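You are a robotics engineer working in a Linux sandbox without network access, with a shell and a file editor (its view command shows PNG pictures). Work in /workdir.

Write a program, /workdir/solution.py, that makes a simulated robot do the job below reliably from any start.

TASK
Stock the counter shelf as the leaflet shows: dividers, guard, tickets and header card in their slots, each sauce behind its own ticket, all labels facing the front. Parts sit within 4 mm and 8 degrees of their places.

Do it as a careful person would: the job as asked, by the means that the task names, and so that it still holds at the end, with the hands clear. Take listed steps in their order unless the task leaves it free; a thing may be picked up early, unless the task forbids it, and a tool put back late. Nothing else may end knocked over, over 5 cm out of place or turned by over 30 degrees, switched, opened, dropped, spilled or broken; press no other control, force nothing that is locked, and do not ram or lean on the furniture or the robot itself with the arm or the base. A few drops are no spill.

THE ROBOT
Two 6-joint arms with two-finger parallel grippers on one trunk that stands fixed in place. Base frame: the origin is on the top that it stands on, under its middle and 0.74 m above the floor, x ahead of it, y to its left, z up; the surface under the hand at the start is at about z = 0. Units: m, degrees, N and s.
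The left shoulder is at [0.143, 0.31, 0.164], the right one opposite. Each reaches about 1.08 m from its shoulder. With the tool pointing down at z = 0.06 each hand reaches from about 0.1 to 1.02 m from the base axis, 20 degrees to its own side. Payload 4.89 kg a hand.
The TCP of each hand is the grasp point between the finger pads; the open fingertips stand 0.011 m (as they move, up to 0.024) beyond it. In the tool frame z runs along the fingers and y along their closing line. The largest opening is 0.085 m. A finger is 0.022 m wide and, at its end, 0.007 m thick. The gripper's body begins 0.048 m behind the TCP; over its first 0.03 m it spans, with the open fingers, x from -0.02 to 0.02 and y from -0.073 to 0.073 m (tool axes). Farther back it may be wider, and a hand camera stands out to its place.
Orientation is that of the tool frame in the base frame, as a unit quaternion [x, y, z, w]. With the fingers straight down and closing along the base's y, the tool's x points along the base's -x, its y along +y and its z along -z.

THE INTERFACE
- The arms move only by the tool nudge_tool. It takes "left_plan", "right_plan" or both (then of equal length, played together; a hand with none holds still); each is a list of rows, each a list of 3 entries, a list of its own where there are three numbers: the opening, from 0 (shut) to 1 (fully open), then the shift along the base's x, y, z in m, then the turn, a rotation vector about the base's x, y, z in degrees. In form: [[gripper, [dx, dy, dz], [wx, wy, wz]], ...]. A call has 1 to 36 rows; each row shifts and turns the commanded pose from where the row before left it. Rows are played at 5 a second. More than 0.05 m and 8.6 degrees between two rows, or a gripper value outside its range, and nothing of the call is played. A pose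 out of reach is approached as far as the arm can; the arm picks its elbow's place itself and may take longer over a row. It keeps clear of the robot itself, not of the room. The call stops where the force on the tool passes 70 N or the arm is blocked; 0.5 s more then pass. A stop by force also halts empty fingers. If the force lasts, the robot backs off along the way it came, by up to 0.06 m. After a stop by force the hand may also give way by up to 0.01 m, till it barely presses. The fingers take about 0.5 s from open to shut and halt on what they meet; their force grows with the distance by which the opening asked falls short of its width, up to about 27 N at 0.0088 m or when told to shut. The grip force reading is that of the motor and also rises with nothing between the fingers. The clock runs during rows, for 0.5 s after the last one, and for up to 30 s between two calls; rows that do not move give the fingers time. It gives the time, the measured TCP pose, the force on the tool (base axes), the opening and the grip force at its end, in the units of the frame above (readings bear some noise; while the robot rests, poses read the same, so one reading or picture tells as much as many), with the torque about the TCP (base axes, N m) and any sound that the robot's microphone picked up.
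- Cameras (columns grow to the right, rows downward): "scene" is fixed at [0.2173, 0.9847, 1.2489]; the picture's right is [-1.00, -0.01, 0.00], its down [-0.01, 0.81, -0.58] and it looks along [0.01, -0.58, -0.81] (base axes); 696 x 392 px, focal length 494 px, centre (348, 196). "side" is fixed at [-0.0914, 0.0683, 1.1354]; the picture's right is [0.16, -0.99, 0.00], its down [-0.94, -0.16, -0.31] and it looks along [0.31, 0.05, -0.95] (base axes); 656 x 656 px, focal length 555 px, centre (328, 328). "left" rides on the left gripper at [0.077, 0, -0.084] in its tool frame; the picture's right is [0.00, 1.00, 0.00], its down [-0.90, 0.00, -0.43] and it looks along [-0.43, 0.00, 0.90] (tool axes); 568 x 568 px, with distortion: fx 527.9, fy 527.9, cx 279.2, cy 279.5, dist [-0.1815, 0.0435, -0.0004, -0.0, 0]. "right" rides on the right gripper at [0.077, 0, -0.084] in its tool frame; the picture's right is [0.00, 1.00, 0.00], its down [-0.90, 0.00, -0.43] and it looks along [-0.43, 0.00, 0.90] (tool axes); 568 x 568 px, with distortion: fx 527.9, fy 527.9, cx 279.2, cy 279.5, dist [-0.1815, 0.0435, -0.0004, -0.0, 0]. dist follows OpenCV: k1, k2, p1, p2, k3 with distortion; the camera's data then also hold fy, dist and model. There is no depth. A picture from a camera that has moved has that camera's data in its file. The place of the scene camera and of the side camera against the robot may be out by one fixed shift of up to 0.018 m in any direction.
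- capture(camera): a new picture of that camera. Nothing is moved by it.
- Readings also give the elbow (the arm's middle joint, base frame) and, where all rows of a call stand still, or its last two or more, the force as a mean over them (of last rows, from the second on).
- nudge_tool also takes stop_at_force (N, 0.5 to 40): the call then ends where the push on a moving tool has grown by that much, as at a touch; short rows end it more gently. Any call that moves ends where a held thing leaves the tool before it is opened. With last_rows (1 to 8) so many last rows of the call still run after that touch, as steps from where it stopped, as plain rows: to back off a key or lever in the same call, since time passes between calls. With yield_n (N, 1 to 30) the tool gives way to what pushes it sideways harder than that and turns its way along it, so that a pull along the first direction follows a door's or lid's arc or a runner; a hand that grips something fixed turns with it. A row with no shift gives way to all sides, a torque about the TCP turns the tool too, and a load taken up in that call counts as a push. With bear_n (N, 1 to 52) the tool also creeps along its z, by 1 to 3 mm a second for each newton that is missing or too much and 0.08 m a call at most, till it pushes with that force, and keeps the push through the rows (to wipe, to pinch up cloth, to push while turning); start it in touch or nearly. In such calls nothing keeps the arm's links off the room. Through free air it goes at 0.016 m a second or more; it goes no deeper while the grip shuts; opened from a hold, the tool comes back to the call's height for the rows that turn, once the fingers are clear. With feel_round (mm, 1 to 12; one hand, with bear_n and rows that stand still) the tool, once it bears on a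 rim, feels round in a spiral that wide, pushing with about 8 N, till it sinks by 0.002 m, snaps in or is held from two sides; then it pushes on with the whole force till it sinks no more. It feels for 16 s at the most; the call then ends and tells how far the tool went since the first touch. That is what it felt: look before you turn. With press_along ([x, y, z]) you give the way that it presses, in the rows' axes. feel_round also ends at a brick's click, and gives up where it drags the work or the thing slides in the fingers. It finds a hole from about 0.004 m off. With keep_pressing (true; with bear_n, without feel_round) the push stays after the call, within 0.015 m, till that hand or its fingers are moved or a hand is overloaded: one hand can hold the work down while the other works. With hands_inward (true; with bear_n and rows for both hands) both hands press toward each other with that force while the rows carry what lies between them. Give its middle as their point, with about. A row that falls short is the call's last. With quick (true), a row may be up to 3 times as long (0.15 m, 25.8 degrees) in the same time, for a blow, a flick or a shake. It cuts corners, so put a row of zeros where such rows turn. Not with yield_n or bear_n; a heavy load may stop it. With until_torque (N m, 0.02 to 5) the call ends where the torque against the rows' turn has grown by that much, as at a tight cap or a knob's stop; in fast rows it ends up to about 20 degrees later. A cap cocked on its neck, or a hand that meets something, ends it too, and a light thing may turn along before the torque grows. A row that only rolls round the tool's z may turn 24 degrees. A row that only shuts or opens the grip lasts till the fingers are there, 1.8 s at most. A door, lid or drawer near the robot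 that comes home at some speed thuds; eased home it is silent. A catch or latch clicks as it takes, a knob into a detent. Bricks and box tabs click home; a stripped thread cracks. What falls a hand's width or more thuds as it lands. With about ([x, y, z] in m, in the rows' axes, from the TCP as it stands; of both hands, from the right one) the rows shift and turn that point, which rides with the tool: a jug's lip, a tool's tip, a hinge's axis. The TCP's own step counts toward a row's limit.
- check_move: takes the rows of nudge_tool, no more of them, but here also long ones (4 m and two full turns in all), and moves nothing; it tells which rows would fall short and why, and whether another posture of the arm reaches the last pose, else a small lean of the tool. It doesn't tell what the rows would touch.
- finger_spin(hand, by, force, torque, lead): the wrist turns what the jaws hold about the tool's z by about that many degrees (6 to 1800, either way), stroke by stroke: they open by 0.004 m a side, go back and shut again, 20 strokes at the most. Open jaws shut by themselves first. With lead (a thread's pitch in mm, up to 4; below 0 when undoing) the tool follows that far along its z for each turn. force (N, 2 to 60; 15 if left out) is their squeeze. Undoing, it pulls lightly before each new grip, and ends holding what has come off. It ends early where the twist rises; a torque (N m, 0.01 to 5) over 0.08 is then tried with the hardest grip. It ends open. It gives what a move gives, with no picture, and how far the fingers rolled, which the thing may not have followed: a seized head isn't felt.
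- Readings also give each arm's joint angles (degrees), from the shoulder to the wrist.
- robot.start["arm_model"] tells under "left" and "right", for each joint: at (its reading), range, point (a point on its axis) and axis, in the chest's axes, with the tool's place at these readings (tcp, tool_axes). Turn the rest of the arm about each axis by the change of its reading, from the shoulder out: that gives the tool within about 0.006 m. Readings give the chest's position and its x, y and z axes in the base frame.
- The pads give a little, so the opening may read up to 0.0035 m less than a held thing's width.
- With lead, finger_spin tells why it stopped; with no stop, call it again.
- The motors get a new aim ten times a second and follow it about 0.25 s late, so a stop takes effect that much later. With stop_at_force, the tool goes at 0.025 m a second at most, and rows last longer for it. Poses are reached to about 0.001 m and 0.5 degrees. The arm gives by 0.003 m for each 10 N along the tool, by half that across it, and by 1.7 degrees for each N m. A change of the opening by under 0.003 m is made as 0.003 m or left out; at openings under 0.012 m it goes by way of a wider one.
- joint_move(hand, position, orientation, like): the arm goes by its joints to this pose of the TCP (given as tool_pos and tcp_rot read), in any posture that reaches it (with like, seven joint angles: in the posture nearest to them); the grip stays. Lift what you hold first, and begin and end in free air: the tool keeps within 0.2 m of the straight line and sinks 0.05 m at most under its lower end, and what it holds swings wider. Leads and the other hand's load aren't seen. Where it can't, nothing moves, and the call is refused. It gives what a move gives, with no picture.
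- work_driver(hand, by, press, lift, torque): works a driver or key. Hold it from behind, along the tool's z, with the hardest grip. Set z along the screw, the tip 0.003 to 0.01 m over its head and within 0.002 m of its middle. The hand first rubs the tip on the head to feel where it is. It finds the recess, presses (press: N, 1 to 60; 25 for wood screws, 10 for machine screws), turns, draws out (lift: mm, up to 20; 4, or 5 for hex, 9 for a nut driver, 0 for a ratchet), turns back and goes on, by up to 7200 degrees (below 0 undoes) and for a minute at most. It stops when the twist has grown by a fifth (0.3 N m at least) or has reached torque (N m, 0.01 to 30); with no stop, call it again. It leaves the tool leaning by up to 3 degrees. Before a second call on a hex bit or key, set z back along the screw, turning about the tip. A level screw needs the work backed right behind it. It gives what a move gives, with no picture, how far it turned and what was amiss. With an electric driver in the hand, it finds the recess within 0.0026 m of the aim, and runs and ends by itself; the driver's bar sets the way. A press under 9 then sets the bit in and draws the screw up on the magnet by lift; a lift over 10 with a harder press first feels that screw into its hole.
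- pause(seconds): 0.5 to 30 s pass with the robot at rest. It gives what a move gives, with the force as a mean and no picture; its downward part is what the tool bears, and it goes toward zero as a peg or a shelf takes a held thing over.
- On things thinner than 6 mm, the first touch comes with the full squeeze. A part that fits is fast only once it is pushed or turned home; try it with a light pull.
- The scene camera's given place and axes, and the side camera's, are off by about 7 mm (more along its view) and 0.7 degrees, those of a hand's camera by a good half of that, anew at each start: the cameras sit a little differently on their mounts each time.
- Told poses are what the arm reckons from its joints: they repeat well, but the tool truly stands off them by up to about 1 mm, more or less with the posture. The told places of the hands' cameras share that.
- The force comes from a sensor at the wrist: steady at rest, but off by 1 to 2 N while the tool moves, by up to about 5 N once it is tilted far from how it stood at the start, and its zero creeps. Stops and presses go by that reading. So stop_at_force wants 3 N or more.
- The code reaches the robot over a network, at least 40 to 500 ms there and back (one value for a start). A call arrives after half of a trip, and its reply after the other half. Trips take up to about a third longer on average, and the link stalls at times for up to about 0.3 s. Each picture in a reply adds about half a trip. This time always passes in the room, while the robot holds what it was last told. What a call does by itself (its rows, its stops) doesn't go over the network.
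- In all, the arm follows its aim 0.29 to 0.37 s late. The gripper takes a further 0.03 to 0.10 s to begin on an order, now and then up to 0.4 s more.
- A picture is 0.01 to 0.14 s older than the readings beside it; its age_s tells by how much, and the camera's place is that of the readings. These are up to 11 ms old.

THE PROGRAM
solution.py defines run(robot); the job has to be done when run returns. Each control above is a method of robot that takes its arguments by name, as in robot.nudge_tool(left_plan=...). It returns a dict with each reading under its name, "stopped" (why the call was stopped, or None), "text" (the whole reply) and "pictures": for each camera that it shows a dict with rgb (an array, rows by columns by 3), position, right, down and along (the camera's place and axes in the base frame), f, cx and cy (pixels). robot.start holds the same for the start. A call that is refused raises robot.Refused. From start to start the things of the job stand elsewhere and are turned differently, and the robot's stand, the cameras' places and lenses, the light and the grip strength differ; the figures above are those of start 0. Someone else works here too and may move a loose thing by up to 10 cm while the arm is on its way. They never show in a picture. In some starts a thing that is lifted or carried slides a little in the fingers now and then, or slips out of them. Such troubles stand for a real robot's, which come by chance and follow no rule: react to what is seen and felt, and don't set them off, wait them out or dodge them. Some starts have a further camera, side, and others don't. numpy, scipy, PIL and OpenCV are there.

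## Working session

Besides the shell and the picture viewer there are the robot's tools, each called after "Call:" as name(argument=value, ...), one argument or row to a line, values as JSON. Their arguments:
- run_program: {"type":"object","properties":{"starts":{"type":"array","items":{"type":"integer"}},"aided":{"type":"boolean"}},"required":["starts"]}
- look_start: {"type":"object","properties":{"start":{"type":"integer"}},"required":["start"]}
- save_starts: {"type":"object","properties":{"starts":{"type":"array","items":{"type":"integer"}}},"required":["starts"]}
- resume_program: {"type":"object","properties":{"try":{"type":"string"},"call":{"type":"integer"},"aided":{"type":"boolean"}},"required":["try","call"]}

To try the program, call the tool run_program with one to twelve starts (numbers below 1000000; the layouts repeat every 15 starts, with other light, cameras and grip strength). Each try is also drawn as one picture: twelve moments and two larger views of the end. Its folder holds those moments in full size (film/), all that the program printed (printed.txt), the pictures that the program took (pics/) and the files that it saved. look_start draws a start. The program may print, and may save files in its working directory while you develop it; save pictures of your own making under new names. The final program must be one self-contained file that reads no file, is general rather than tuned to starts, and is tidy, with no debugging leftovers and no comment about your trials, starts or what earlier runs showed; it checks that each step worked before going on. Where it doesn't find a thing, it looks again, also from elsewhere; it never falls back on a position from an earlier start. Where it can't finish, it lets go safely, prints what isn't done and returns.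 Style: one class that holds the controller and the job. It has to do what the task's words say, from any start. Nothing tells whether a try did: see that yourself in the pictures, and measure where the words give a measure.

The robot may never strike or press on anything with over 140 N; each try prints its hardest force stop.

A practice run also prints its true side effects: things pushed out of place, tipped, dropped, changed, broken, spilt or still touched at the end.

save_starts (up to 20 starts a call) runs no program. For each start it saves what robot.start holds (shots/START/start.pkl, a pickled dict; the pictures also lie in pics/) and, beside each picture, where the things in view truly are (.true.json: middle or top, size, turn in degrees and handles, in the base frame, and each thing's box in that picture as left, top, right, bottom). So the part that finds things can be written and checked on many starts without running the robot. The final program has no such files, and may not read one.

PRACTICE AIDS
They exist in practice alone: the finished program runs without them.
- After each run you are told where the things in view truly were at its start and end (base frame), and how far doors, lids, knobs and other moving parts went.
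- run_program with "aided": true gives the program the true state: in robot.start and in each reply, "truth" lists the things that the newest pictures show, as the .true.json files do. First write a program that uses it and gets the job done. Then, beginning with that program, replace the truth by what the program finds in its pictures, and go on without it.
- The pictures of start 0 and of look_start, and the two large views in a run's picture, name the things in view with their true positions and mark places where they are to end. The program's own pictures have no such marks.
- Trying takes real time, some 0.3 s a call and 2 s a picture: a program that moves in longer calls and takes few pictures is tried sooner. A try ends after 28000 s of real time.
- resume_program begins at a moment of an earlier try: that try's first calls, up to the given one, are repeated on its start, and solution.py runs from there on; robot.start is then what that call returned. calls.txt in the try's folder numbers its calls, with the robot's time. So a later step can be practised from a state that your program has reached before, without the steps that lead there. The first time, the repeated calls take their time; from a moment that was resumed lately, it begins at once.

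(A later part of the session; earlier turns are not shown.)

```bash
cd /workdir; cat src/40_vision.py src/45_labels.py src/60_class.py
```

```text
# ---------------------------------------------------------------- finding things in pictures

PLAN_STEP = 2.5
PLAN_X = np.arange(-100, 750, PLAN_STEP)
PLAN_Y = np.arange(-850, 850, PLAN_STEP)
PROFILE_STEP = 0.5
# The share of a glossy top that keeps its colour under the lamps.
GLARE = {'oyster': 0.6}


def eye_of(view):
    return view.camera @ twist(view.mount)


def to_pixels(view, local):
    """Pixels of points in the camera's frame; points that it can't see land far outside."""
    flat = local[..., :2] / np.maximum(local[..., 2:], 1.0)
    square = np.minimum(dot(flat, flat), 1.3)[..., None]
    pixels = flat * (1 + view.lens[0] * square + view.lens[1] * square ** 2) * view.focal + view.centre
    return np.clip(np.where(local[..., 2:] > 1, pixels, -1e4), -1e4, 1e4)


def project(view, points):
    return to_pixels(view, apply(invert(eye_of(view)), points))


def pick(image, pixels, mode=cv2.INTER_LINEAR):
    """The image's values at pixels (..., 2); zero outside."""
    flat = pixels.reshape(-1, 2).astype(np.float32)
    padded = np.pad(flat, ((0, -len(flat) % 512 + 512), (0, 0))).reshape(-1, 512, 2)
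    values = cv2.remap(image, padded, None, mode).reshape(-1, *image.shape[2:])
    return values[:len(flat)].reshape(pixels.shape[:-1] + image.shape[2:])


def open_pixels(view, spheres):
    """Mask of the pixels that the robot, given as spheres in the base frame, leaves open."""
    mask = np.zeros(view.rgb.shape[:2], np.uint8)
    mask[3:-3, 3:-3] = 1
    local = apply(invert(eye_of(view)), spheres[:, :3])
    rim = np.stack([np.cos(np.arange(14) * np.pi / 7), np.sin(np.arange(14) * np.pi / 7)], -1)
    for centre, radius in zip(local, spheres[:, 3]):
        if centre[2] > 1.2 * radius + 10:
            across = unit(np.cross(centre, [0.0, 1.0, 0.0]))
            outline = centre + radius * rim @ np.array([across, unit(np.cross(centre, across))])
            cv2.fillConvexPoly(mask, to_pixels(view, outline).astype(np.int32), 0)
    return mask


def covering(view, things):
    """Mask of the pixels that things cover."""
    mask = np.zeros(view.rgb.shape[:2], np.uint8)
    for thing in things:
        for low, high in boxes_of(thing.kind):
            pixels = project(view, apply(thing.pose, list(product(*zip(low, high)))))
            if np.abs(pixels).max() < 5000:
                cv2.fillConvexPoly(mask, cv2.convexHull(pixels.astype(np.int32)), 1)
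    return mask


def without(views, things):
    """The views with these things blanked out."""
    return [SimpleNamespace(**{**vars(view), 'open': view.open & (1 - covering(view, things))}) for view in views]


def in_sight(view, points, others, grow=-0.2):
    """Which points of the base frame the view shows, with other things in the way."""
    shown = pick(view.open, project(view, points), cv2.INTER_NEAREST) > 0
    eye = eye_of(view)[:3, 3]
    for other in others:
        back = invert(other.pose)
        shown[shown] = ~hides(other.kind, apply(back, points[shown]), apply(back, eye), grow)
    return shown


def edge_evidence(view, thing, others, reach, pivot):
    """Edge strength across each visible edge sample of a thing, and how the samples move in
    the picture with a twist of the thing about its pivot and with one of the camera."""
    seen = invert(eye_of(view)) @ thing.pose
    points, ways = edge_samples(thing.kind, invert(seen)[:3, 3])
    shown = in_sight(view, apply(thing.pose, points), [o for o in others if o is not thing])
    points, ways = points[shown], ways[shown] @ seen[:3, :3].T
    local = apply(seen, points)
    pixels = to_pixels(view, local)
    slopes = np.stack([(to_pixels(view, local + 0.01 * axis) - pixels) / 0.01 for axis in np.eye(3)], -1)
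    along = unit(np.einsum('nij,nj->ni', slopes, ways))
    across = along[:, ::-1] * [-1, 1]
    pull = np.einsum('ni,nij->nj', across, slopes)
    own = pull @ seen[:3, :3]
    offsets = np.arange(-reach - 2, reach + 2.01, PROFILE_STEP)
    track = pixels[:, None] + offsets[:, None] * across[:, None]
    colour = sum(pick(view.smooth, track + s * along[:, None]) for s in (-1.2, 0, 1.2)) / 3
    change = np.linalg.norm(colour[:, 2:] - colour[:, :-2], axis=2) * pick(view.open, track[:, 1:-1], cv2.INTER_NEAREST)
    level = cv2.blur(colour.mean(2)[:, 1:-1], (21, 1)) + 25 if len(points) else change
    return SimpleNamespace(
        view=view, thing=thing, offsets=offsets[1:-1], change=change, strength=change / (change + 0.09 * level),
        by_thing=np.c_[own, np.radians(np.cross(points - pivot, own))],
        by_mount=-np.c_[pull, np.radians(np.cross(local, pull))])


def vote(evidence, spread):
    """The twist, of about this spread, that lays most edge samples on edges."""
    moves = np.concatenate([e.by_thing for e in evidence])
    strength = np.concatenate([e.strength for e in evidence]).astype(np.float32)
    if len(moves) < 5:
        return np.zeros(6)
    few = np.arange(0, len(moves), len(moves) // 700 + 1)
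    moves, strength = moves[few], strength[few]
    random = np.random.default_rng(0)
    trials = random.normal(size=(2500, 6))
    for blur, scatter in ((3.0, 0.25), (2.0, 0.12), (1.2, 0.05), (0.8, 0.02), (0.6, 0.0)):
        ridge = cv2.GaussianBlur(strength, (0, 1), blur / PROFILE_STEP) - 0.7 * cv2.GaussianBlur(strength, (0, 1), 12)
        index = np.rint(((trials * spread) @ moves.T - evidence[0].offsets[0]) / PROFILE_STEP).astype(int)
        inside = (index >= 0) & (index < strength.shape[1])
        score = (ridge[np.arange(len(moves)), index * inside] * inside).mean(1) - 0.001 * dot(trials, trials)
        best = trials[np.argsort(-score)[:60]]
        trials = np.r_[best, np.repeat(best, 15, 0) + scatter * random.normal(size=(900, 6))]
    return best[0] * spread


def nearest_edges(evidence, expected, width):
    """Offset and weight of the likeliest edge for each sample."""
    change = evidence.change
    left, middle, right = change[:, :-2], change[:, 1:-1], change[:, 2:]
    peak = (middle >= left) & (middle > right)
    offsets = evidence.offsets[1:-1] + PROFILE_STEP * peak * (right - left) / np.maximum(4 * middle - 2 * (left + right), 1e-6)
    strength = evidence.strength[:, 1:-1] * peak
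    best = (strength * np.exp(-0.5 * ((offsets - expected[:, None]) / width) ** 2)).argmax(1)
    rows = np.arange(len(best))
    return offsets[rows, best], np.clip(2.5 * strength[rows, best] - 0.4, 0, 1)


def fit(views, things, others, spread, reach=0, pivot=(0, 0, 0), calibrate=False):
    """Move things until their edges lie on those of the views. Each may twist by about spread
    round its pivot, and is first sought within reach pixels; calibrate frees the cameras' mounts.
    Gives, for each thing, the number of edge samples in sight and the share of them that match."""
    spread, pivot = np.maximum(np.array(spread, float), 1e-4), np.array(pivot, float)
    mounts = list({id(v.mount): v.mount for v in views}.values()) if calibrate else []
    starts = [thing.pose @ shift(*pivot) for thing in things]
    sigma = np.concatenate([spread] * len(things) + [[3, 3, 3, 0.4, 0.4, 0.4]] * len(mounts))
    for width in ([0] if reach else []) + [2.0, 1.3, 1.0] + [1.0] * 2 * calibrate:
        blocks, result = [], []
        for k, thing in enumerate(things):
            evidence = [edge_evidence(v, thing, others, reach if width == 0 else 5, pivot) for v in views]
            guess = vote(evidence, spread) if width == 0 and not calibrate else np.zeros(6)
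            count = matched = 0
            for e in evidence:
                if width == 0 and calibrate:
                    guess = vote([e], np.hypot(spread, [3, 3, 3, 0.2, 0.2, 0.4]))
                offsets, weight = nearest_edges(e, e.by_thing @ guess, width or 1.5)
                rows = np.zeros((len(offsets), len(sigma)))
                rows[:, 6 * k:6 * k + 6] = e.by_thing
                for m, mount in enumerate(mounts, len(things)):
                    rows[:, 6 * m:6 * m + 6] = e.by_mount * (e.view.mount is mount)
                blocks.append((rows, offsets, weight, offsets - e.by_thing @ guess))
                count, matched = count + len(offsets), matched + (weight * (np.abs(offsets) < 1.2)).sum()
            result.append((count, matched / max(count, 1)))
        rows, offsets, weight, error = (np.concatenate(part) for part in zip(*blocks))
        state = np.concatenate([untwist(invert(s) @ t.pose @ shift(*pivot)) for s, t in zip(starts, things)] + mounts)
        for _ in range(8):
            trust = 0.5 * weight / (1 + (error / (0.5 * (width or 3))) ** 2) ** 2
            step = np.linalg.solve(rows.T @ (rows * trust[:, None]) + np.diag(sigma ** -2),
                                   rows.T @ (trust * offsets) - state / sigma ** 2)
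            error = offsets - rows @ step
        for k, thing in enumerate(things):
            thing.pose = thing.pose @ shift(*pivot) @ twist(step[6 * k:6 * k + 6]) @ shift(*-pivot)
        for m, mount in enumerate(mounts, len(things)):
            mount += step[6 * m:6 * m + 6]
    return result


def finger_offset(view):
    """How far to the side of the tool's middle the fingers stand, when they are nearly shut."""
    y, z = np.meshgrid(np.arange(-15, 15.01, 0.1), np.arange(-6, 21))
    strip = np.log(pick(view.smooth, project(view, apply(view.tool, np.stack([11 + 0 * y, y, z], -1)))).mean(2) + 10)
    slopes = np.tanh(np.diff(strip, axis=1) / 0.04) * np.exp(-0.5 * (y[:, 1:] / 6) ** 2)
    return 0.05 * np.argmin(sum(np.convolve(row, row) for row in slopes)) - 14.95


def plan_layer(views, height):
    """Mean colour and edge direction (as a doubled angle) that the views give for a level plane."""
    x, y = np.meshgrid(PLAN_X, PLAN_Y, indexing='ij')
    points = np.stack([x, y, np.full_like(x, height)], -1)
    total = np.zeros(x.shape + (6,), np.float32)
    for view in views:
        pixels = project(view, points).astype(np.float32)
        away = eye_of(view)[:3, 3] - points
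        shown = cv2.erode(cv2.remap(view.open, pixels, None, cv2.INTER_NEAREST), np.ones((5, 5), np.uint8))
        weight = shown * (away[..., 2] ** 2 / dot(away, away)) ** 2
        colour = np.log(cv2.remap(view.smooth, pixels, None, cv2.INTER_LINEAR) / view.white + 0.05)
        dx, dy = cv2.Sobel(colour, -1, 0, 1) / 8, cv2.Sobel(colour, -1, 1, 0) / 8
        scale = dot(dx, dx) + dot(dy, dy) + 0.012
        total += np.dstack([colour, (dot(dy, dy) - dot(dx, dx)) / scale, -2 * dot(dx, dy) / scale,
                            np.ones_like(x)]) * weight[..., None]
    return total[..., :3] / (total[..., 5:] + 1e-6), total[..., 3:5] / (total[..., 5:] + 0.1)


def level_edges(parts):
    """The nearly level edges that show from above, of (kind, pose) parts, grouped by height."""
    eye = np.array([0, 0, 3000.0])
    samples = []
    for kind, pose in parts:
        points, ways = edge_samples(kind, apply(invert(pose), eye))
        points, ways = apply(pose, points), ways @ pose[:3, :3].T
        samples.append(np.c_[points, np.arctan2(ways[:, 1], ways[:, 0])][np.abs(ways[:, 2]) < 0.55])
    samples = np.concatenate(samples)
    level = np.rint(samples[:, 2] / 14)
    return [samples[level == k] for k in np.unique(level) if (level == k).sum() > 0.03 * len(samples)]


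def plan_scores(views, parts, yaws):
    """For each yaw, how well the level edges of the parts fit at each point of the plan."""
    groups = level_edges(parts)
    every = sum(map(len, groups)) // 220 + 1
    pad = 130
    scores = np.zeros((len(yaws), len(PLAN_X), len(PLAN_Y)), np.float32)
    for group in groups:
        field = cv2.GaussianBlur(plan_layer(views, np.median(group[:, 2]))[1], (0, 0), 0.7)
        field = np.pad(np.moveaxis(field, 2, 0), ((0, 0), (pad, pad), (pad, pad)))
        for score, yaw in zip(scores, yaws):
            cells = np.rint(apply(turn(z=yaw), group[::every, :3]) / PLAN_STEP).astype(int) + pad
            for (i, j, _), angle in zip(cells, 2 * (group[::every, 3] + np.radians(yaw))):
                for channel, weight in zip(field, (np.cos(angle), np.sin(angle))):
                    cv2.scaleAdd(channel[i:i + len(PLAN_X), j:j + len(PLAN_Y)], float(weight), score, score)
    return scores / sum(len(group[::every]) for group in groups)


def plan_disc(middle, radius):
    return np.hypot(PLAN_X[:, None] - middle[0], PLAN_Y - middle[1]) < radius


def plan_peaks(scores, yaws, count, apart):
    """The best few (score, pose) of a plan, at least so far apart."""
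    best, peaks = scores.max(0), []
    for _ in range(count):
        i, j = np.unravel_index(best.argmax(), best.shape)
        peaks.append((float(best[i, j]), stand(PLAN_X[i], PLAN_Y[j], yaws[scores[:, i, j].argmax()])))
        cv2.circle(best, (int(j), int(i)), int(apart / PLAN_STEP), -1.0, -1)
    return peaks


def sauce_likeness(kind, colour):
    """How well colours (logarithms, against white) suit the top of a sauce, from 0 to 1."""
    red, blue, light = colour[..., 0] - colour[..., 1], colour[..., 2] - colour[..., 1], colour.mean(-1)
    limits = {'peanut': [(light + 0.65) / 0.25, (0.2 - np.abs(red)) / 0.08],
              'sesame': [(-red - 0.1) / 0.15],
              'hot pot': [(red - 0.2) / 0.15, (red + 1.3 * blue) / 0.2, (light + 1.9) / 0.3],
              'oyster': [(-1.0 - light) / 0.3, (red + 0.15) / 0.1]}[kind]
    return np.clip(np.min(limits, axis=0), 0, 1)


def jar_peaks(views, kind, count, middle, radius):
    """The likeliest (score, pose) for an upright jar of a kind within a radius of a point and at its level."""
    height = 101 if kind == 'oyster' else size_of(kind)[2]
    colour, field = plan_layer(views, middle[2] + height)
    x, y = np.mgrid[-14:15, -14:15] * PLAN_STEP
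    ring = np.exp(-0.5 * ((np.hypot(x, y) - 25.5) / 2.5) ** 2)
    disc = 1.0 * (np.hypot(x, y) < 21)
    angle = 2 * np.arctan2(y, x) + np.pi
    edge = sum(cv2.filter2D(field[..., k], -1, ring * wave(angle) / ring.sum()) for k, wave in enumerate((np.cos, np.sin)))
    inside = cv2.filter2D(sauce_likeness(kind, colour), -1, disc / disc.sum())
    scores = edge * np.minimum(inside / GLARE.get(kind, 1), 1) ** 2 * plan_disc(middle, radius)
    peaks = plan_peaks(scores[None], [0.0], count, 45)
    return [(score, shift(z=middle[2]) @ pose) for score, pose in peaks]
# ---------------------------------------------------------------- reading labels, tickets and the leaflet

TURNS = np.arange(0, 360, 2.0)


def ring_blur(sigma):
    weights = np.exp(-0.5 * (wrap(TURNS[:, None] - TURNS) / sigma) ** 2)
    return (weights / weights.sum(0)).astype(np.float32)


def height_blur(heights, sigma):
    weights = np.exp(-0.5 * ((heights[:, None] - heights) / sigma) ** 2)
    return (weights / weights.sum(1, keepdims=True)).astype(np.float32)


def tones(colours, floor):
    """Lightness, red against blue and green against both, as logarithms, of colours (3, ...)."""
    return np.tensordot(np.float32([[0.3, 0.59, 0.11], [1, 0, -1], [-0.5, 1, -0.5]]), np.log(colours + floor), 1)


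@lru_cache(maxsize=None)
def label_sketch(kind):
    """Heights on a label, and its tones by turn of the jar, tone, height and angle."""
    heights = np.arange(LABELS[kind][0][2] + 2, LABELS[kind][0][3] - 1.5, 1.5)
    sketch = np.zeros((len(heights), len(TURNS), 3), np.float32)
    for begin, end, foot, top, colour in LABELS[kind]:
        sketch[np.ix_((heights > foot) & (heights < top), (TURNS - begin) % 360 <= end - begin)] = colour
    sketch = 0.85 * tones(height_blur(heights, 1.5) @ np.moveaxis(sketch, 2, 0) @ ring_blur(2.5), 16)
    return heights, np.array([np.roll(sketch, k, 2) for k in range(len(TURNS))])


def label_scores(view, jar, others):
    """How much speaks, in a view, for each further turn of a jar about its axis. Shade and colour cast are allowed for."""
    heights, sketches = label_sketch(jar.kind)
    out = np.c_[np.sin(np.radians(TURNS)), -np.cos(np.radians(TURNS)), 0 * TURNS]
    points = apply(jar.pose, size_of(jar.kind)[0] / 2 * out + heights[:, None, None] * UP)
    way = apply(invert(jar.pose), eye_of(view)[:3, 3]) - apply(invert(jar.pose), points)
    weight = np.clip(4 * (dot(unit(way), out) - 0.12), 0, 1) * np.clip(3 * dot(unit(way[..., :2]), out[:, :2]) - 0.6, 0, 1)
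    weight[weight > 0] *= in_sight(view, points[weight > 0], [o for o in others if o is not jar], 1.0)
    weight = (weight * np.minimum(350 / np.linalg.norm(way, axis=-1), 1.3) ** 2).astype(np.float32)
    if not weight.any():
        return np.zeros(len(TURNS))
    seen = np.moveaxis(pick(view.smooth, project(view, points)), 2, 0)
    seen = (seen * weight) @ ring_blur(2.5) / (weight @ ring_blur(2.5) + 1e-6)
    shown = weight.any(0)
    misfit = tones(seen, 0.13 * np.average(seen[1], weights=weight) + 0.1)[..., shown] - sketches[..., shown]
    weight, down, across = weight[:, shown], height_blur(heights, 8), ring_blur(15)[np.ix_(shown, shown)]
    shade = down @ (misfit[:, 0] * weight) @ across / (down @ weight @ across + 1e-6)
    cast = 0.5 * (misfit[:, 1:] * weight).sum((2, 3), keepdims=True) / weight.sum()
    error = (misfit[:, 0] - shade) ** 2 + 0.2 * ((misfit[:, 1:] - cast) ** 2).sum(1)
    return -0.0225 * (weight * np.log1p(error / 0.0225)).sum((1, 2))


def best_turn(scores):
    """The turn that most speaks for, and its lead over any turn well apart from it."""
    best = scores.argmax()
    left, middle, right = scores[np.arange(best - 1, best + 2) % len(scores)]
    angle = TURNS[best] + (right - left) / max(2 * middle - left - right, 1e-6)
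    return wrap(angle), middle - scores[np.abs(wrap(TURNS - angle)) > 25].max()


def colour_at(views, thing, points, others):
    """The middling colour (logarithms, against white) at points of a thing, or None where few of them show."""
    points = apply(thing.pose, points)
    seen = [pick(view.smooth, project(view, points[in_sight(view, points, [o for o in others if o is not thing])])) / view.white
            for view in views]
    seen = np.concatenate([np.zeros((0, 3))] + seen)
    return np.log(np.median(seen, 0) + 0.04) if len(seen) > len(points) / 6 else None


def ticket_sauce(view, ticket, others):
    """The sauce that a ticket is for, or None where its colours don't tell."""
    ground, *colours = [colour_at([view], ticket, [(x, -0.8, z) for x, z in product(*patch)], others) for patch in TICKET_PATCHES]
    shown = [k for k, colour in enumerate(colours) if colour is not None]
    if ground is None or len(shown) < 2:
        return None
    misfits = sorted((sum(np.sum((colours[k] - ground - known[k]) ** 2) for k in shown), sauce)
                     for sauce, known in TICKET_COLOURS.items())
    return misfits[0][1] if misfits[0][0] < 0.6 * misfits[1][0] else None


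def lane_order(colours):
    """The sauces whose tops have these colours, or None where another order would suit nearly as well."""
    orders = sorted((sum(map(sauce_likeness, order, colours)), order) for order in permutations(SAUCES))
    return orders[-1][1] if orders[-1][0] > orders[-2][0] + 0.8 else None
# ---------------------------------------------------------------- the controller and the job

# Room in mm: what a thing in its slot seems to lack, what a hand needs at a grasp, and what it wants on the way.
SEATED, TIGHT, ROOMY = -3.0, 1.5, 22.0


def require(holds, trouble):
    if not holds:
        raise RuntimeError(trouble)


class Stocker:
    def __init__(self, robot):
        self.robot = robot
        self.reply = robot.start
        self.aim = {hand: self.tool(hand) for hand in HANDS}
        self.grip = dict.fromkeys(HANDS, FULL_OPENING)
        self.mount = {hand: np.zeros(6) for hand in HANDS}
        self.load = dict.fromkeys(HANDS)
        self.last_way = dict.fromkeys(HANDS)
        self.things = []
        self.fixture = {}
        self.rack_home = None
        self.failures = []
        self.stalls = 0
        self.places = places_for(SAUCES)

    @property
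    def shelf(self):
        return self.fixture.get('shelf')

    # ---- readings

    def tool(self, hand):
        pose = shift(*1000 * np.array(self.reply[hand + '_tool_pos']))
        pose[:3, :3] = Rotation.from_quat(self.reply[hand + '_tcp_rot']).as_matrix()
        return pose

    def joints(self, hand):
        return np.delete(self.reply[hand + '_joint angles'], 2)

    def opening(self, hand):
        return 1000 * self.reply[hand + '_opening']

    def force(self, hand):
        return np.array(self.reply[hand + '_contact_force'])
```

```bash
cd /workdir; cat src/62_plan.py src/63_move.py src/64_look.py
```

```text
    # ---- planning

    def room(self, hand, joints, opening, load=None, skip=(), idle=None, high=False):
        """The least room, in mm, that an arm has in each of some postures (n, 6). load is a thing
        and its grasp, skip are things to ignore, idle is the other arm's posture; with high, it
        counts as little room to be lower than the tallest loose thing, and the load hangs lower."""
        spare = np.minimum(joints - JOINT_LOW, JOINT_HIGH - joints).min(1)
        valid = spare > -4
        room = np.where(valid, np.maximum(TIGHT + 4 * spare, 0.5), -100)
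        if not valid.any():
            return room
        joints, other = joints[valid], OTHER[hand]
        idle = self.joints(other) if idle is None else idle
        tool, held = hand_spheres(round(opening)), np.zeros((0, 4))
        if load:
            held, skip = carry(invert(load[1]), thing_spheres(load[0].kind)), (*skip, load[0])
        elbow, _, across, poses = skeleton(hand, joints)
        spheres = np.concatenate([arm_spheres(hand, joints), carry(poses, np.r_[tool, held])], 1)
        spheres[:, 33 + len(tool):, 2] -= SLIDE * high
        centres, radii = spheres[..., :3], spheres[..., 3]
        gaps = np.minimum(centres[..., 2] - radii, 160)
        if high:
            gaps = np.minimum(gaps, np.maximum(gaps - 115, 3 + gaps / 40))
        if self.shelf:
            gaps = np.minimum(gaps, box_distance(apply(invert(self.shelf.pose), centres), BEYOND) - radii)
        gaps = np.minimum(gaps, 40)
        gaps[:, :13] = 40
        for thing in self.things:
            if not any(thing is skipped for skipped in skip):
                middle, extent = bounds_of(thing.kind)
                off = centres - apply(thing.pose, middle)
                near = dot(off, off) < (extent + radii + gaps) ** 2
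                near[:, :3] = False
                gaps[near] = np.minimum(gaps[near], distance_to(thing, centres[near]) - radii[near])
        gaps[:, 3] *= 8
        gaps[:, 4:33] -= 3
        hanging = skeleton(other, idle)[3]
        fixed = arm_capsules(other, idle) + [(hanging[:3, 3], apply(hanging, [20, 0, -90]), 75)]
        fixed = MAST + fixed[:3] + [(a, b, radius + 12) for a, b, radius in fixed[3:]]
        own = [(a[:, None], b[:, None], radius) for a, b, radius in arm_capsules(hand, joints)]
        for first, (a, b, radius) in [(4, c) for c in fixed] + [(21, c) for c in own[:4]] + [(30, own[4])]:
            apart = segment_distance(centres[:, first:], np.array(a, float), np.array(b, float)) - radius
            apart[:, 33 + len(tool) - first:] += 18 if radius == FOOT else -6
            gaps[:, first:] = np.minimum(gaps[:, first:], 2 * (apart - radii[:, first:]) - 4)
        # An upper arm that leans forward needs more room from the mast than its shape tells.
        flank = 0.15 * SHOULDER[hand] + 0.85 * elbow + 140 * across
        mast = segment_distance(flank, *np.array(MAST[1][:2], float)) - 130 + np.maximum(30 - joints[:, 1], 0)
        room[valid] = np.min([room[valid], gaps.min(1), np.maximum(2 * mast, 0.5)], 0)
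        return room

    def way_up(self, hand, pose, **setting):
        """Postures straight up from a pose, as far as it takes to have room."""
        joints = joints_for(hand, np.array([shift(z=z) @ pose for z in range(0, 260, 12)]))
        room = self.room(hand, joints, high=True, **setting)
        bare = self.room(hand, joints, **{**setting, 'load': None, 'skip': setting['load'][:1]}) if setting['load'] else room
        blocked = (bare < min(bare[0], TIGHT) - 1) | (room < min(room[0], SEATED))
        count = np.argmax(np.r_[False, blocked[1:], True])
        return joints[:np.argmax(np.minimum(room[:count], ROOMY) - 0.02 * np.arange(count)) + 1]

    def detours(self, hand, a, b, **setting):
        """Lists of corner postures from one posture to another: ever higher ones, one with the arm upright, then some aside."""
        for share in (0, 0.12, 0.25, 0.5, 1):
            yield a, raised(a, share), raised(b, share), b
        for share in (0.5, 1):
            top = raised(raised(a, share), share)
            yield a, top, np.r_[b[0], top[1:]], raised(b, share), b
        for share in (0.5, 1):
            yield a, raised(a, share), np.r_[a[0], PARKED[1:]], np.r_[b[0], PARKED[1:]], raised(b, share), b
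        random = np.random.default_rng(0)
        aside = random.normal(size=(150, 6)) * [35, 15, 25, 20, 15, 30]
        aside[:, 3] += aside[:, 1] + aside[:, 2]
        aside[:, 3:5] *= [[1, 0]] if setting['load'] else 1
        corners = a + random.uniform(size=(150, 1)) * (b - a) + aside
        corners = corners[self.room(hand, corners, high=True, **setting) > ROOMY]
        for corner in sorted(corners, key=lambda c: np.abs(c - a)[:3].max() + np.abs(c - b)[:3].max())[:24]:
            yield a, corner, b

    def crossings(self, hand, a, b, **setting):
        """Ways of postures from one to another: the detours that have room, then the least cramped."""
        ends = self.room(hand, np.array([a, b]), high=True, **setting)
        if ends[1] < 0 or ends[0] < (0 if setting['load'] else SEATED):
            return
        cramped = []
        for corners in self.detours(hand, a, b, **setting):
            joints = np.concatenate([joint_line(*pair) for pair in zip(corners, corners[1:])])
            room = self.room(hand, joints, high=True, **setting)
            gone = np.cumsum(np.abs(np.diff(np.r_[[a], joints], axis=0))[:, :3].max(1))
            lack = (np.minimum(np.minimum(ends[0] + gone, ends[1] + gone[-1] - gone) - 1, ROOMY - 4) - room).max()
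            if room.min() > min(ends[0] - 1, TIGHT):
                if lack < 2:
                    yield joints
                elif lack < 14:
                    cramped.append((lack + len(joints) / 20, joints))
        yield from (joints for _, joints in sorted(cramped, key=lambda way: way[0]))

    def routes(self, hand, start, goal, **setting):
        """Ways of postures from one pose to another: straight up, across with room, straight down."""
        up, down = self.way_up(hand, start, **setting), self.way_up(hand, goal, **setting)[::-1]
        return (np.concatenate([up, across, down[1:]]) for across in self.crossings(hand, up[-1], down[0], **setting))

    def parking(self, hand):
        """The upright posture that is turned as far out of the way as the things round the foot allow."""
        swing = joint_line(np.r_[self.joints(hand)[0], PARKED[1:]], PARKED)
        housing = arm_spheres(hand, swing)[:, 3]
        gaps = np.min([distance_to(thing, housing[:, :3]) - housing[:, 3] for thing in self.things], 0)
        free = np.argmax(np.r_[gaps < min(gaps[0], 1), True])
        return swing[max(free - 1 - 4 * (free < len(swing)), 0)]

    def grasp_room(self, hand, thing, pose, grasps):
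        """The room that a hand has with each grasp of a thing at a pose, and just above it."""
        setting = dict(opening=opening_for(thing.kind), skip=(thing,), idle=self.parking(OTHER[hand]))
        joints = joints_for(hand, pose @ grasps)
        room = np.fmin(self.room(hand, joints, **setting), (JOINT_HIGH[5] - np.abs(joints[:, 5])) / 2)
        fits = room > TIGHT
        above = self.room(hand, joints_for(hand, shift(z=50) @ pose @ grasps[fits]), **setting)
        room[fits] = np.minimum(room[fits], above)
        return room

    def carry_way(self, hand, thing, grasp, goal):
        """A way of postures with a thing to above a pose; None unless the robot accepts it and one to the thing."""
        setting = dict(opening=opening_for(thing.kind), idle=self.parking(OTHER[hand]))
        start, load = thing.pose @ grasp, (thing, grasp)
        onward = next(self.routes(hand, shift(z=LIFT) @ start, hover_over(thing.kind, goal) @ grasp, load=load, **setting), None)
        if onward is None:
            return None
        room = self.room(hand, onward, load=load, **setting)
        toward = next(self.routes(hand, self.aim[hand], start, load=None, skip=(thing,), **setting), None)
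        if toward is None or room.min() < min(room[0], SEATED):
            return None
        self.park(OTHER[hand])
        ways = [toward, np.r_[onward, [joints_for(hand, goal @ grasp)]]]
        return onward if self.accepts(hand, ways, setting['opening']) else None

    def plan_carry(self, thing, goal):
        """The best hand and grasp to take a thing to a pose, or None. Grasps like those that failed are shunned."""
        grasps, costs = grasps_of(thing.kind)
        costs = np.tile(costs, (2, 1))

        def likeness(grasp):
            unlike = ((grasps - grasp)[:, :3] * [1, 1, 1, 0.02]) ** 2
            return np.exp(-4 * unlike.sum((1, 2))) + 0.5 * np.exp(-20 * unlike[..., 2].sum(1))

        for cost, hand in zip(costs, HANDS):
            room = self.grasp_room(hand, thing, goal, grasps)
            fits = room > TIGHT
            room[fits] = np.minimum(room[fits], self.grasp_room(hand, thing, thing.pose, grasps[fits]))
            cost += np.where(room > TIGHT, 30 / np.maximum(room, TIGHT), np.inf)
            cost += np.linalg.norm((thing.pose[:3, 3] - SHOULDER[hand])[:2]) / 200
            cost += sum(1.5 + 2 * likeness(failed.grasp) for failed in self.failures
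                        if failed.thing.name == thing.name and failed.hand == hand)
        for _ in range(min(np.isfinite(costs).sum(), 20)):
            side, best = np.unravel_index(costs.argmin(), costs.shape)
            way = self.carry_way(HANDS[side], thing, grasps[best], goal)
            if way is not None:
                return SimpleNamespace(thing=thing, hand=HANDS[side], grasp=grasps[best], goal=goal, way=way)
            costs[side] += 2 * likeness(grasps[best])
            costs[side, best] = np.inf
        return None
    # ---- moving

    def rows(self, hand, poses, opening):
        steps = [step_between(a, b) for a, b in zip([self.aim[hand], *poses], poses)]
        return [[opening / FULL_OPENING, (move / 1000).round(7).tolist(), spin.round(5).tolist()] for move, spin in steps]

    def accepts(self, hand, ways, opening):
        """Whether the robot finds nothing against some ways of postures, one after the other."""
        poses = []
        for way in (paced(hand, way) for way in ways):
            count = min(len(way), 36 // len(ways))
            poses.extend(way[len(way) * np.arange(1, count + 1) // count - 1])
        try:
            return 'short' not in self.robot.check_move(**{hand + '_plan': self.rows(hand, poses, opening)})['text']
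        except self.robot.Refused:
            return False

    def play(self, hand, poses, rest=2, **options):
        """Lead a hand through poses, one a row. Tells whether it came through without a stop."""
        rows = self.rows(hand, [*poses] + [poses[-1]] * rest, self.grip[hand])
        self.aim[hand] = poses[-1]
        for first in range(0, len(rows), 36):
            self.reply = self.robot.nudge_tool(**{hand + '_plan': rows[first:first + 36]}, **options)
            stopped = self.reply['stopped'] or 'out of reach' in self.reply['text']
            if stopped:
                self.aim[hand] = self.tool(hand)
            if self.load[hand]:
                thing, grasp = self.load[hand]
                thing.pose = self.tool(hand) @ invert(grasp)
                if 'left the tool' in self.reply['text'] or not self.holds(hand, thing):
                    self.load[hand] = None
                    raise RuntimeError(f'the {thing.name} has slipped out of the fingers')
            if stopped:
                return False
        return True

    def follow(self, hand, ways):
        """Go along the first of some ways of postures that the robot accepts. Tells whether the hand arrived."""
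        joints = next((way for way in islice(ways, 5) if self.accepts(hand, [way], self.grip[hand])), None)
        if joints is None:
            return False
        self.last_way[hand], poses = joints, paced(hand, joints)
        for rest in (poses, poses[-1:], poses[-1:]):
            if not self.play(hand, rest):
                return False
            move, spin = np.linalg.norm(step_between(self.tool(hand), poses[-1]), axis=1)
            if move < 1.8 and spin < 1:
                return True
        # The hand rests off its aim, as it may after a stop at speed: reckon anew from where it is.
        self.aim[hand] = self.tool(hand)
        return move < 6 and spin < 3

    def posture(self, hand):
        joints = joints_for(hand, self.aim[hand])
        return joints if np.isfinite(joints).all() else self.joints(hand)

    def setting(self, hand):
        return dict(opening=max(self.grip[hand], self.opening(hand)), load=self.load[hand])

    def travel(self, hand, pose):
        return self.follow(hand, self.routes(hand, self.aim[hand], pose, **self.setting(hand)))

    def creep(self, hand, pose, force=5, step=5.0):
        """Go straight to a pose, but stop at a touch. Tells whether the way was free."""
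        return self.play(hand, line(self.aim[hand], pose, step, 2), stop_at_force=force)

    def approach(self, hand, pose):
        """Come down to a pose in short steps, each making up for the play in the joints that the last one showed."""
        move, spin = np.zeros(3), np.zeros(3)
        for height in (9, 6, 4, 2, 0):
            wanted = shift(z=height) @ pose
            aim = turn(*spin) @ wanted
            aim[:3, 3] = wanted[:3, 3] + move
            if not self.creep(hand, aim, 4):
                return False
            short = step_between(self.tool(hand), wanted)
            move, spin = move + short[0] * [1, 1, 0], spin + short[1]
        return True

    def rise(self, hand):
        """Go straight up until the hand is clear of everything."""
        way = self.way_up(hand, self.aim[hand], **self.setting(hand))
        if len(way) > 1:
            self.creep(hand, skeleton(hand, way[-1])[3], 12)

    def set_grip(self, hand, opening):
        if self.grip[hand] != opening:
            self.grip[hand] = opening
            self.play(hand, [self.aim[hand]], rest=4)

    def park(self, hand):
        """Bring an arm out of the way; where no way leads there, it first goes back the way it came."""
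        goal, back, setting = self.parking(hand), self.last_way[hand], self.setting(hand)
        for _ in range(2):
            up = self.way_up(hand, self.aim[hand], **setting)
            if np.abs(up[0] - goal).max() < 3 or self.follow(
                    hand, (np.r_[up, across] for across in self.crossings(hand, up[-1], goal, **setting))):
                return
            if back is not None and np.abs(back[-1] - up[0]).max() < 12 and self.room(hand, back, **setting).min() > SEATED:
                self.follow(hand, [np.r_[up[:1], back[::-1]]])
        raise RuntimeError(f'the {hand} arm cannot get out of the way')
    # ---- looking

    def picture(self, hand):
        shot = self.robot.capture(camera=hand)['pictures'][hand]
        camera = np.eye(4)
        camera[:3] = np.c_[shot['right'], shot['down'], shot['along'], 1000 * np.array(shot['position'])]
        view = SimpleNamespace(rgb=shot['rgb'], smooth=cv2.GaussianBlur(shot['rgb'].astype(np.float32), (0, 0), 0.7),
                               tool=self.tool(hand), camera=camera, mount=self.mount[hand], lens=shot['dist'],
                               focal=shot['f'], centre=np.array([shot['cx'], shot['cy']]))
        spheres = []
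        for arm in HANDS:
            links, fingers = arm_spheres(arm, self.joints(arm)) * [1, 1, 1, 0.92], hand_spheres(round(self.opening(arm)))
            if arm == hand:
                links, fingers = links[:21], fingers[fingers[:, 0] < 40]
            spheres += [links, carry(self.tool(arm), fingers + [0, 0, 0, 2.5 if view.mount.any() else 5])]
        view.open = open_pixels(view, np.concatenate(spheres))
        view.white = np.percentile(view.smooth[view.open > 0].mean(1), 85)
        return view

    def glance(self, hand, target):
        """Turn the wrist alone until its camera faces a point, and take a picture."""
        now = self.posture(hand)
        wrists = np.array(list(product(range(0, 141, 5), range(30, 151, 5), range(-165, 166, 15))))
        joints = np.c_[np.tile(now[:3], (len(wrists), 1)), wrists]
        poses = skeleton(hand, joints)[3]
        eyes = poses @ CAMERA @ turn(y=6)
        astray = unit(target - eyes[:, :3, 3]) - eyes[:, :3, 2]
        cost = 100 * dot(astray, astray) + poses[:, 2, 1] ** 2 + (1 + poses[:, 2, 2]) ** 2 + ((wrists[:, 2] - now[5]) / 500) ** 2
        for goal in joints[np.argsort(cost)[:40]]:
            way = np.r_[[now], joint_line(now, goal)]
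            room = self.room(hand, way, **self.setting(hand))
            if room.min() >= min(room[0], ROOMY / 2) and self.follow(hand, [way]):
                break
        return self.picture(hand)

    def blocked(self, hand, joints, target, skip):
        """For which postures something stands between the hand's camera and a point."""
        eyes = (skeleton(hand, joints)[3] @ CAMERA)[:, :3, 3]
        hidden = np.zeros(len(eyes), bool)
        for links in (arm_spheres(hand, joints)[:, :21], arm_spheres(OTHER[hand], self.joints(OTHER[hand]))):
            hidden |= (segment_distance(links[..., :3], eyes[:, None], target) < links[..., 3] + 15).any(1)
        for thing in self.things:
            if thing is not skip:
                back = invert(thing.pose)
                hidden |= hides(thing.kind, apply(back, eyes), apply(back, target))
        return hidden

    def face(self, hand, target, distance, yaws, slant=CAMERA_SLANT, subject=None, idle=None):
        """Bring a camera to face a point from about this distance and slant, along one of some yaws; tells whether
        it did. The subject does not count as hiding the point; idle is a posture that the other arm needs next."""
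        self.rise(hand)
        self.set_grip(hand, FULL_OPENING)
        wishes = np.array(list(product(range(-180, 180, 15), (-20, -10, 0, 10), (1, 1.25, 1.6))), float)
        wishes[:, 0] += yaws[0]
        poses = np.array([gaze(target, yaw, slant + more, distance * times) for yaw, more, times in wishes])
        joints = joints_for(hand, poses)
        room = self.room(hand, joints, high=True, **self.setting(hand))
        if idle is not None:
            room = np.minimum(room, self.room(hand, joints, idle=idle, **self.setting(hand)))
        fits = room > ROOMY / 2
        wishes, poses, joints = wishes[fits], poses[fits], joints[fits]
        cost = np.abs(wishes[:, 1]) / 12 + 4 * wishes[:, 2] + np.abs(joints - self.posture(hand)).max(1, initial=0) / 150
        cost += 5 * self.blocked(hand, joints, target, subject) + np.abs(wrap(wishes[:, :1] - yaws)).min(1) / 25
        for _ in range(min(len(cost), 8)):
            pose = poses[cost.argmin()]
            if self.travel(hand, pose):
                return True
            cost += 5 * (np.linalg.norm(poses[:, :3, 3] - pose[:3, 3], axis=1) < 90)
        return False

    def look_round(self, thing, point, distance, yaws, slant=CAMERA_SLANT, far_hand=False):
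        """Pictures of a point of a thing along each of some yaws of the thing, by the nearer hand or the other."""
        target = apply(thing.pose, point)
        hand = 'left' if (target[1] > 0) != far_hand else 'right'
        self.park(OTHER[hand])
        shoot = self.shelf_picture if thing is self.shelf else self.picture
        return [shoot(hand) for yaw in yaws if self.face(hand, target, distance, [yaw_of(thing.pose) + yaw], slant, thing)]

    def refit(self, views, thing, spread, reach=8, pivot=(0, 0, 0)):
        """Fit a thing to views; gives the share of its edges that match, or 0 where too few show."""
        (count, match), = fit(views, [thing], self.things, spread, reach, pivot) if views else [(0, 0)]
        return match if count > 10 else 0.0

    def shelf_picture(self, hand):
        """A picture, with its camera and tool shifted so that the shelf shows where it is known to be."""
        view, known = self.picture(hand), self.shelf.pose
        match = self.refit([view], self.shelf, [2, 2, 2, 0.1, 0.1, 0.4], 12, (0, 0, 60))
        error, self.shelf.pose = known @ invert(self.shelf.pose), known
        if match > 0.3:
            view.camera, view.tool = error @ view.camera, error @ view.tool
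        return view

    def calibrate(self, hand):
        """Learn how a hand's camera sits, from the shelf as it shows from all round."""
        self.park(OTHER[hand])
        heading = yaw_of(self.shelf.pose)
        posts = (0, 340, 135), (60, 215, 75), (0, 300, 0), (-60, 215, -75), (0, 340, -135)
        views = [self.picture(hand) for y, distance, yaw in posts
                 if self.face(hand, apply(self.shelf.pose, [-15, y, 60]), distance, [heading + yaw], subject=self.shelf)]
        require(len(views) > 2, 'too few views of the shelf')
        for reach in (12, 0):
            (_, match), = fit(views, [self.shelf], self.things, [3, 3, 0.2, 0.02, 0.02, 0.5], reach, calibrate=True)
        require(match > 0.5, 'cannot make out the shelf')
```

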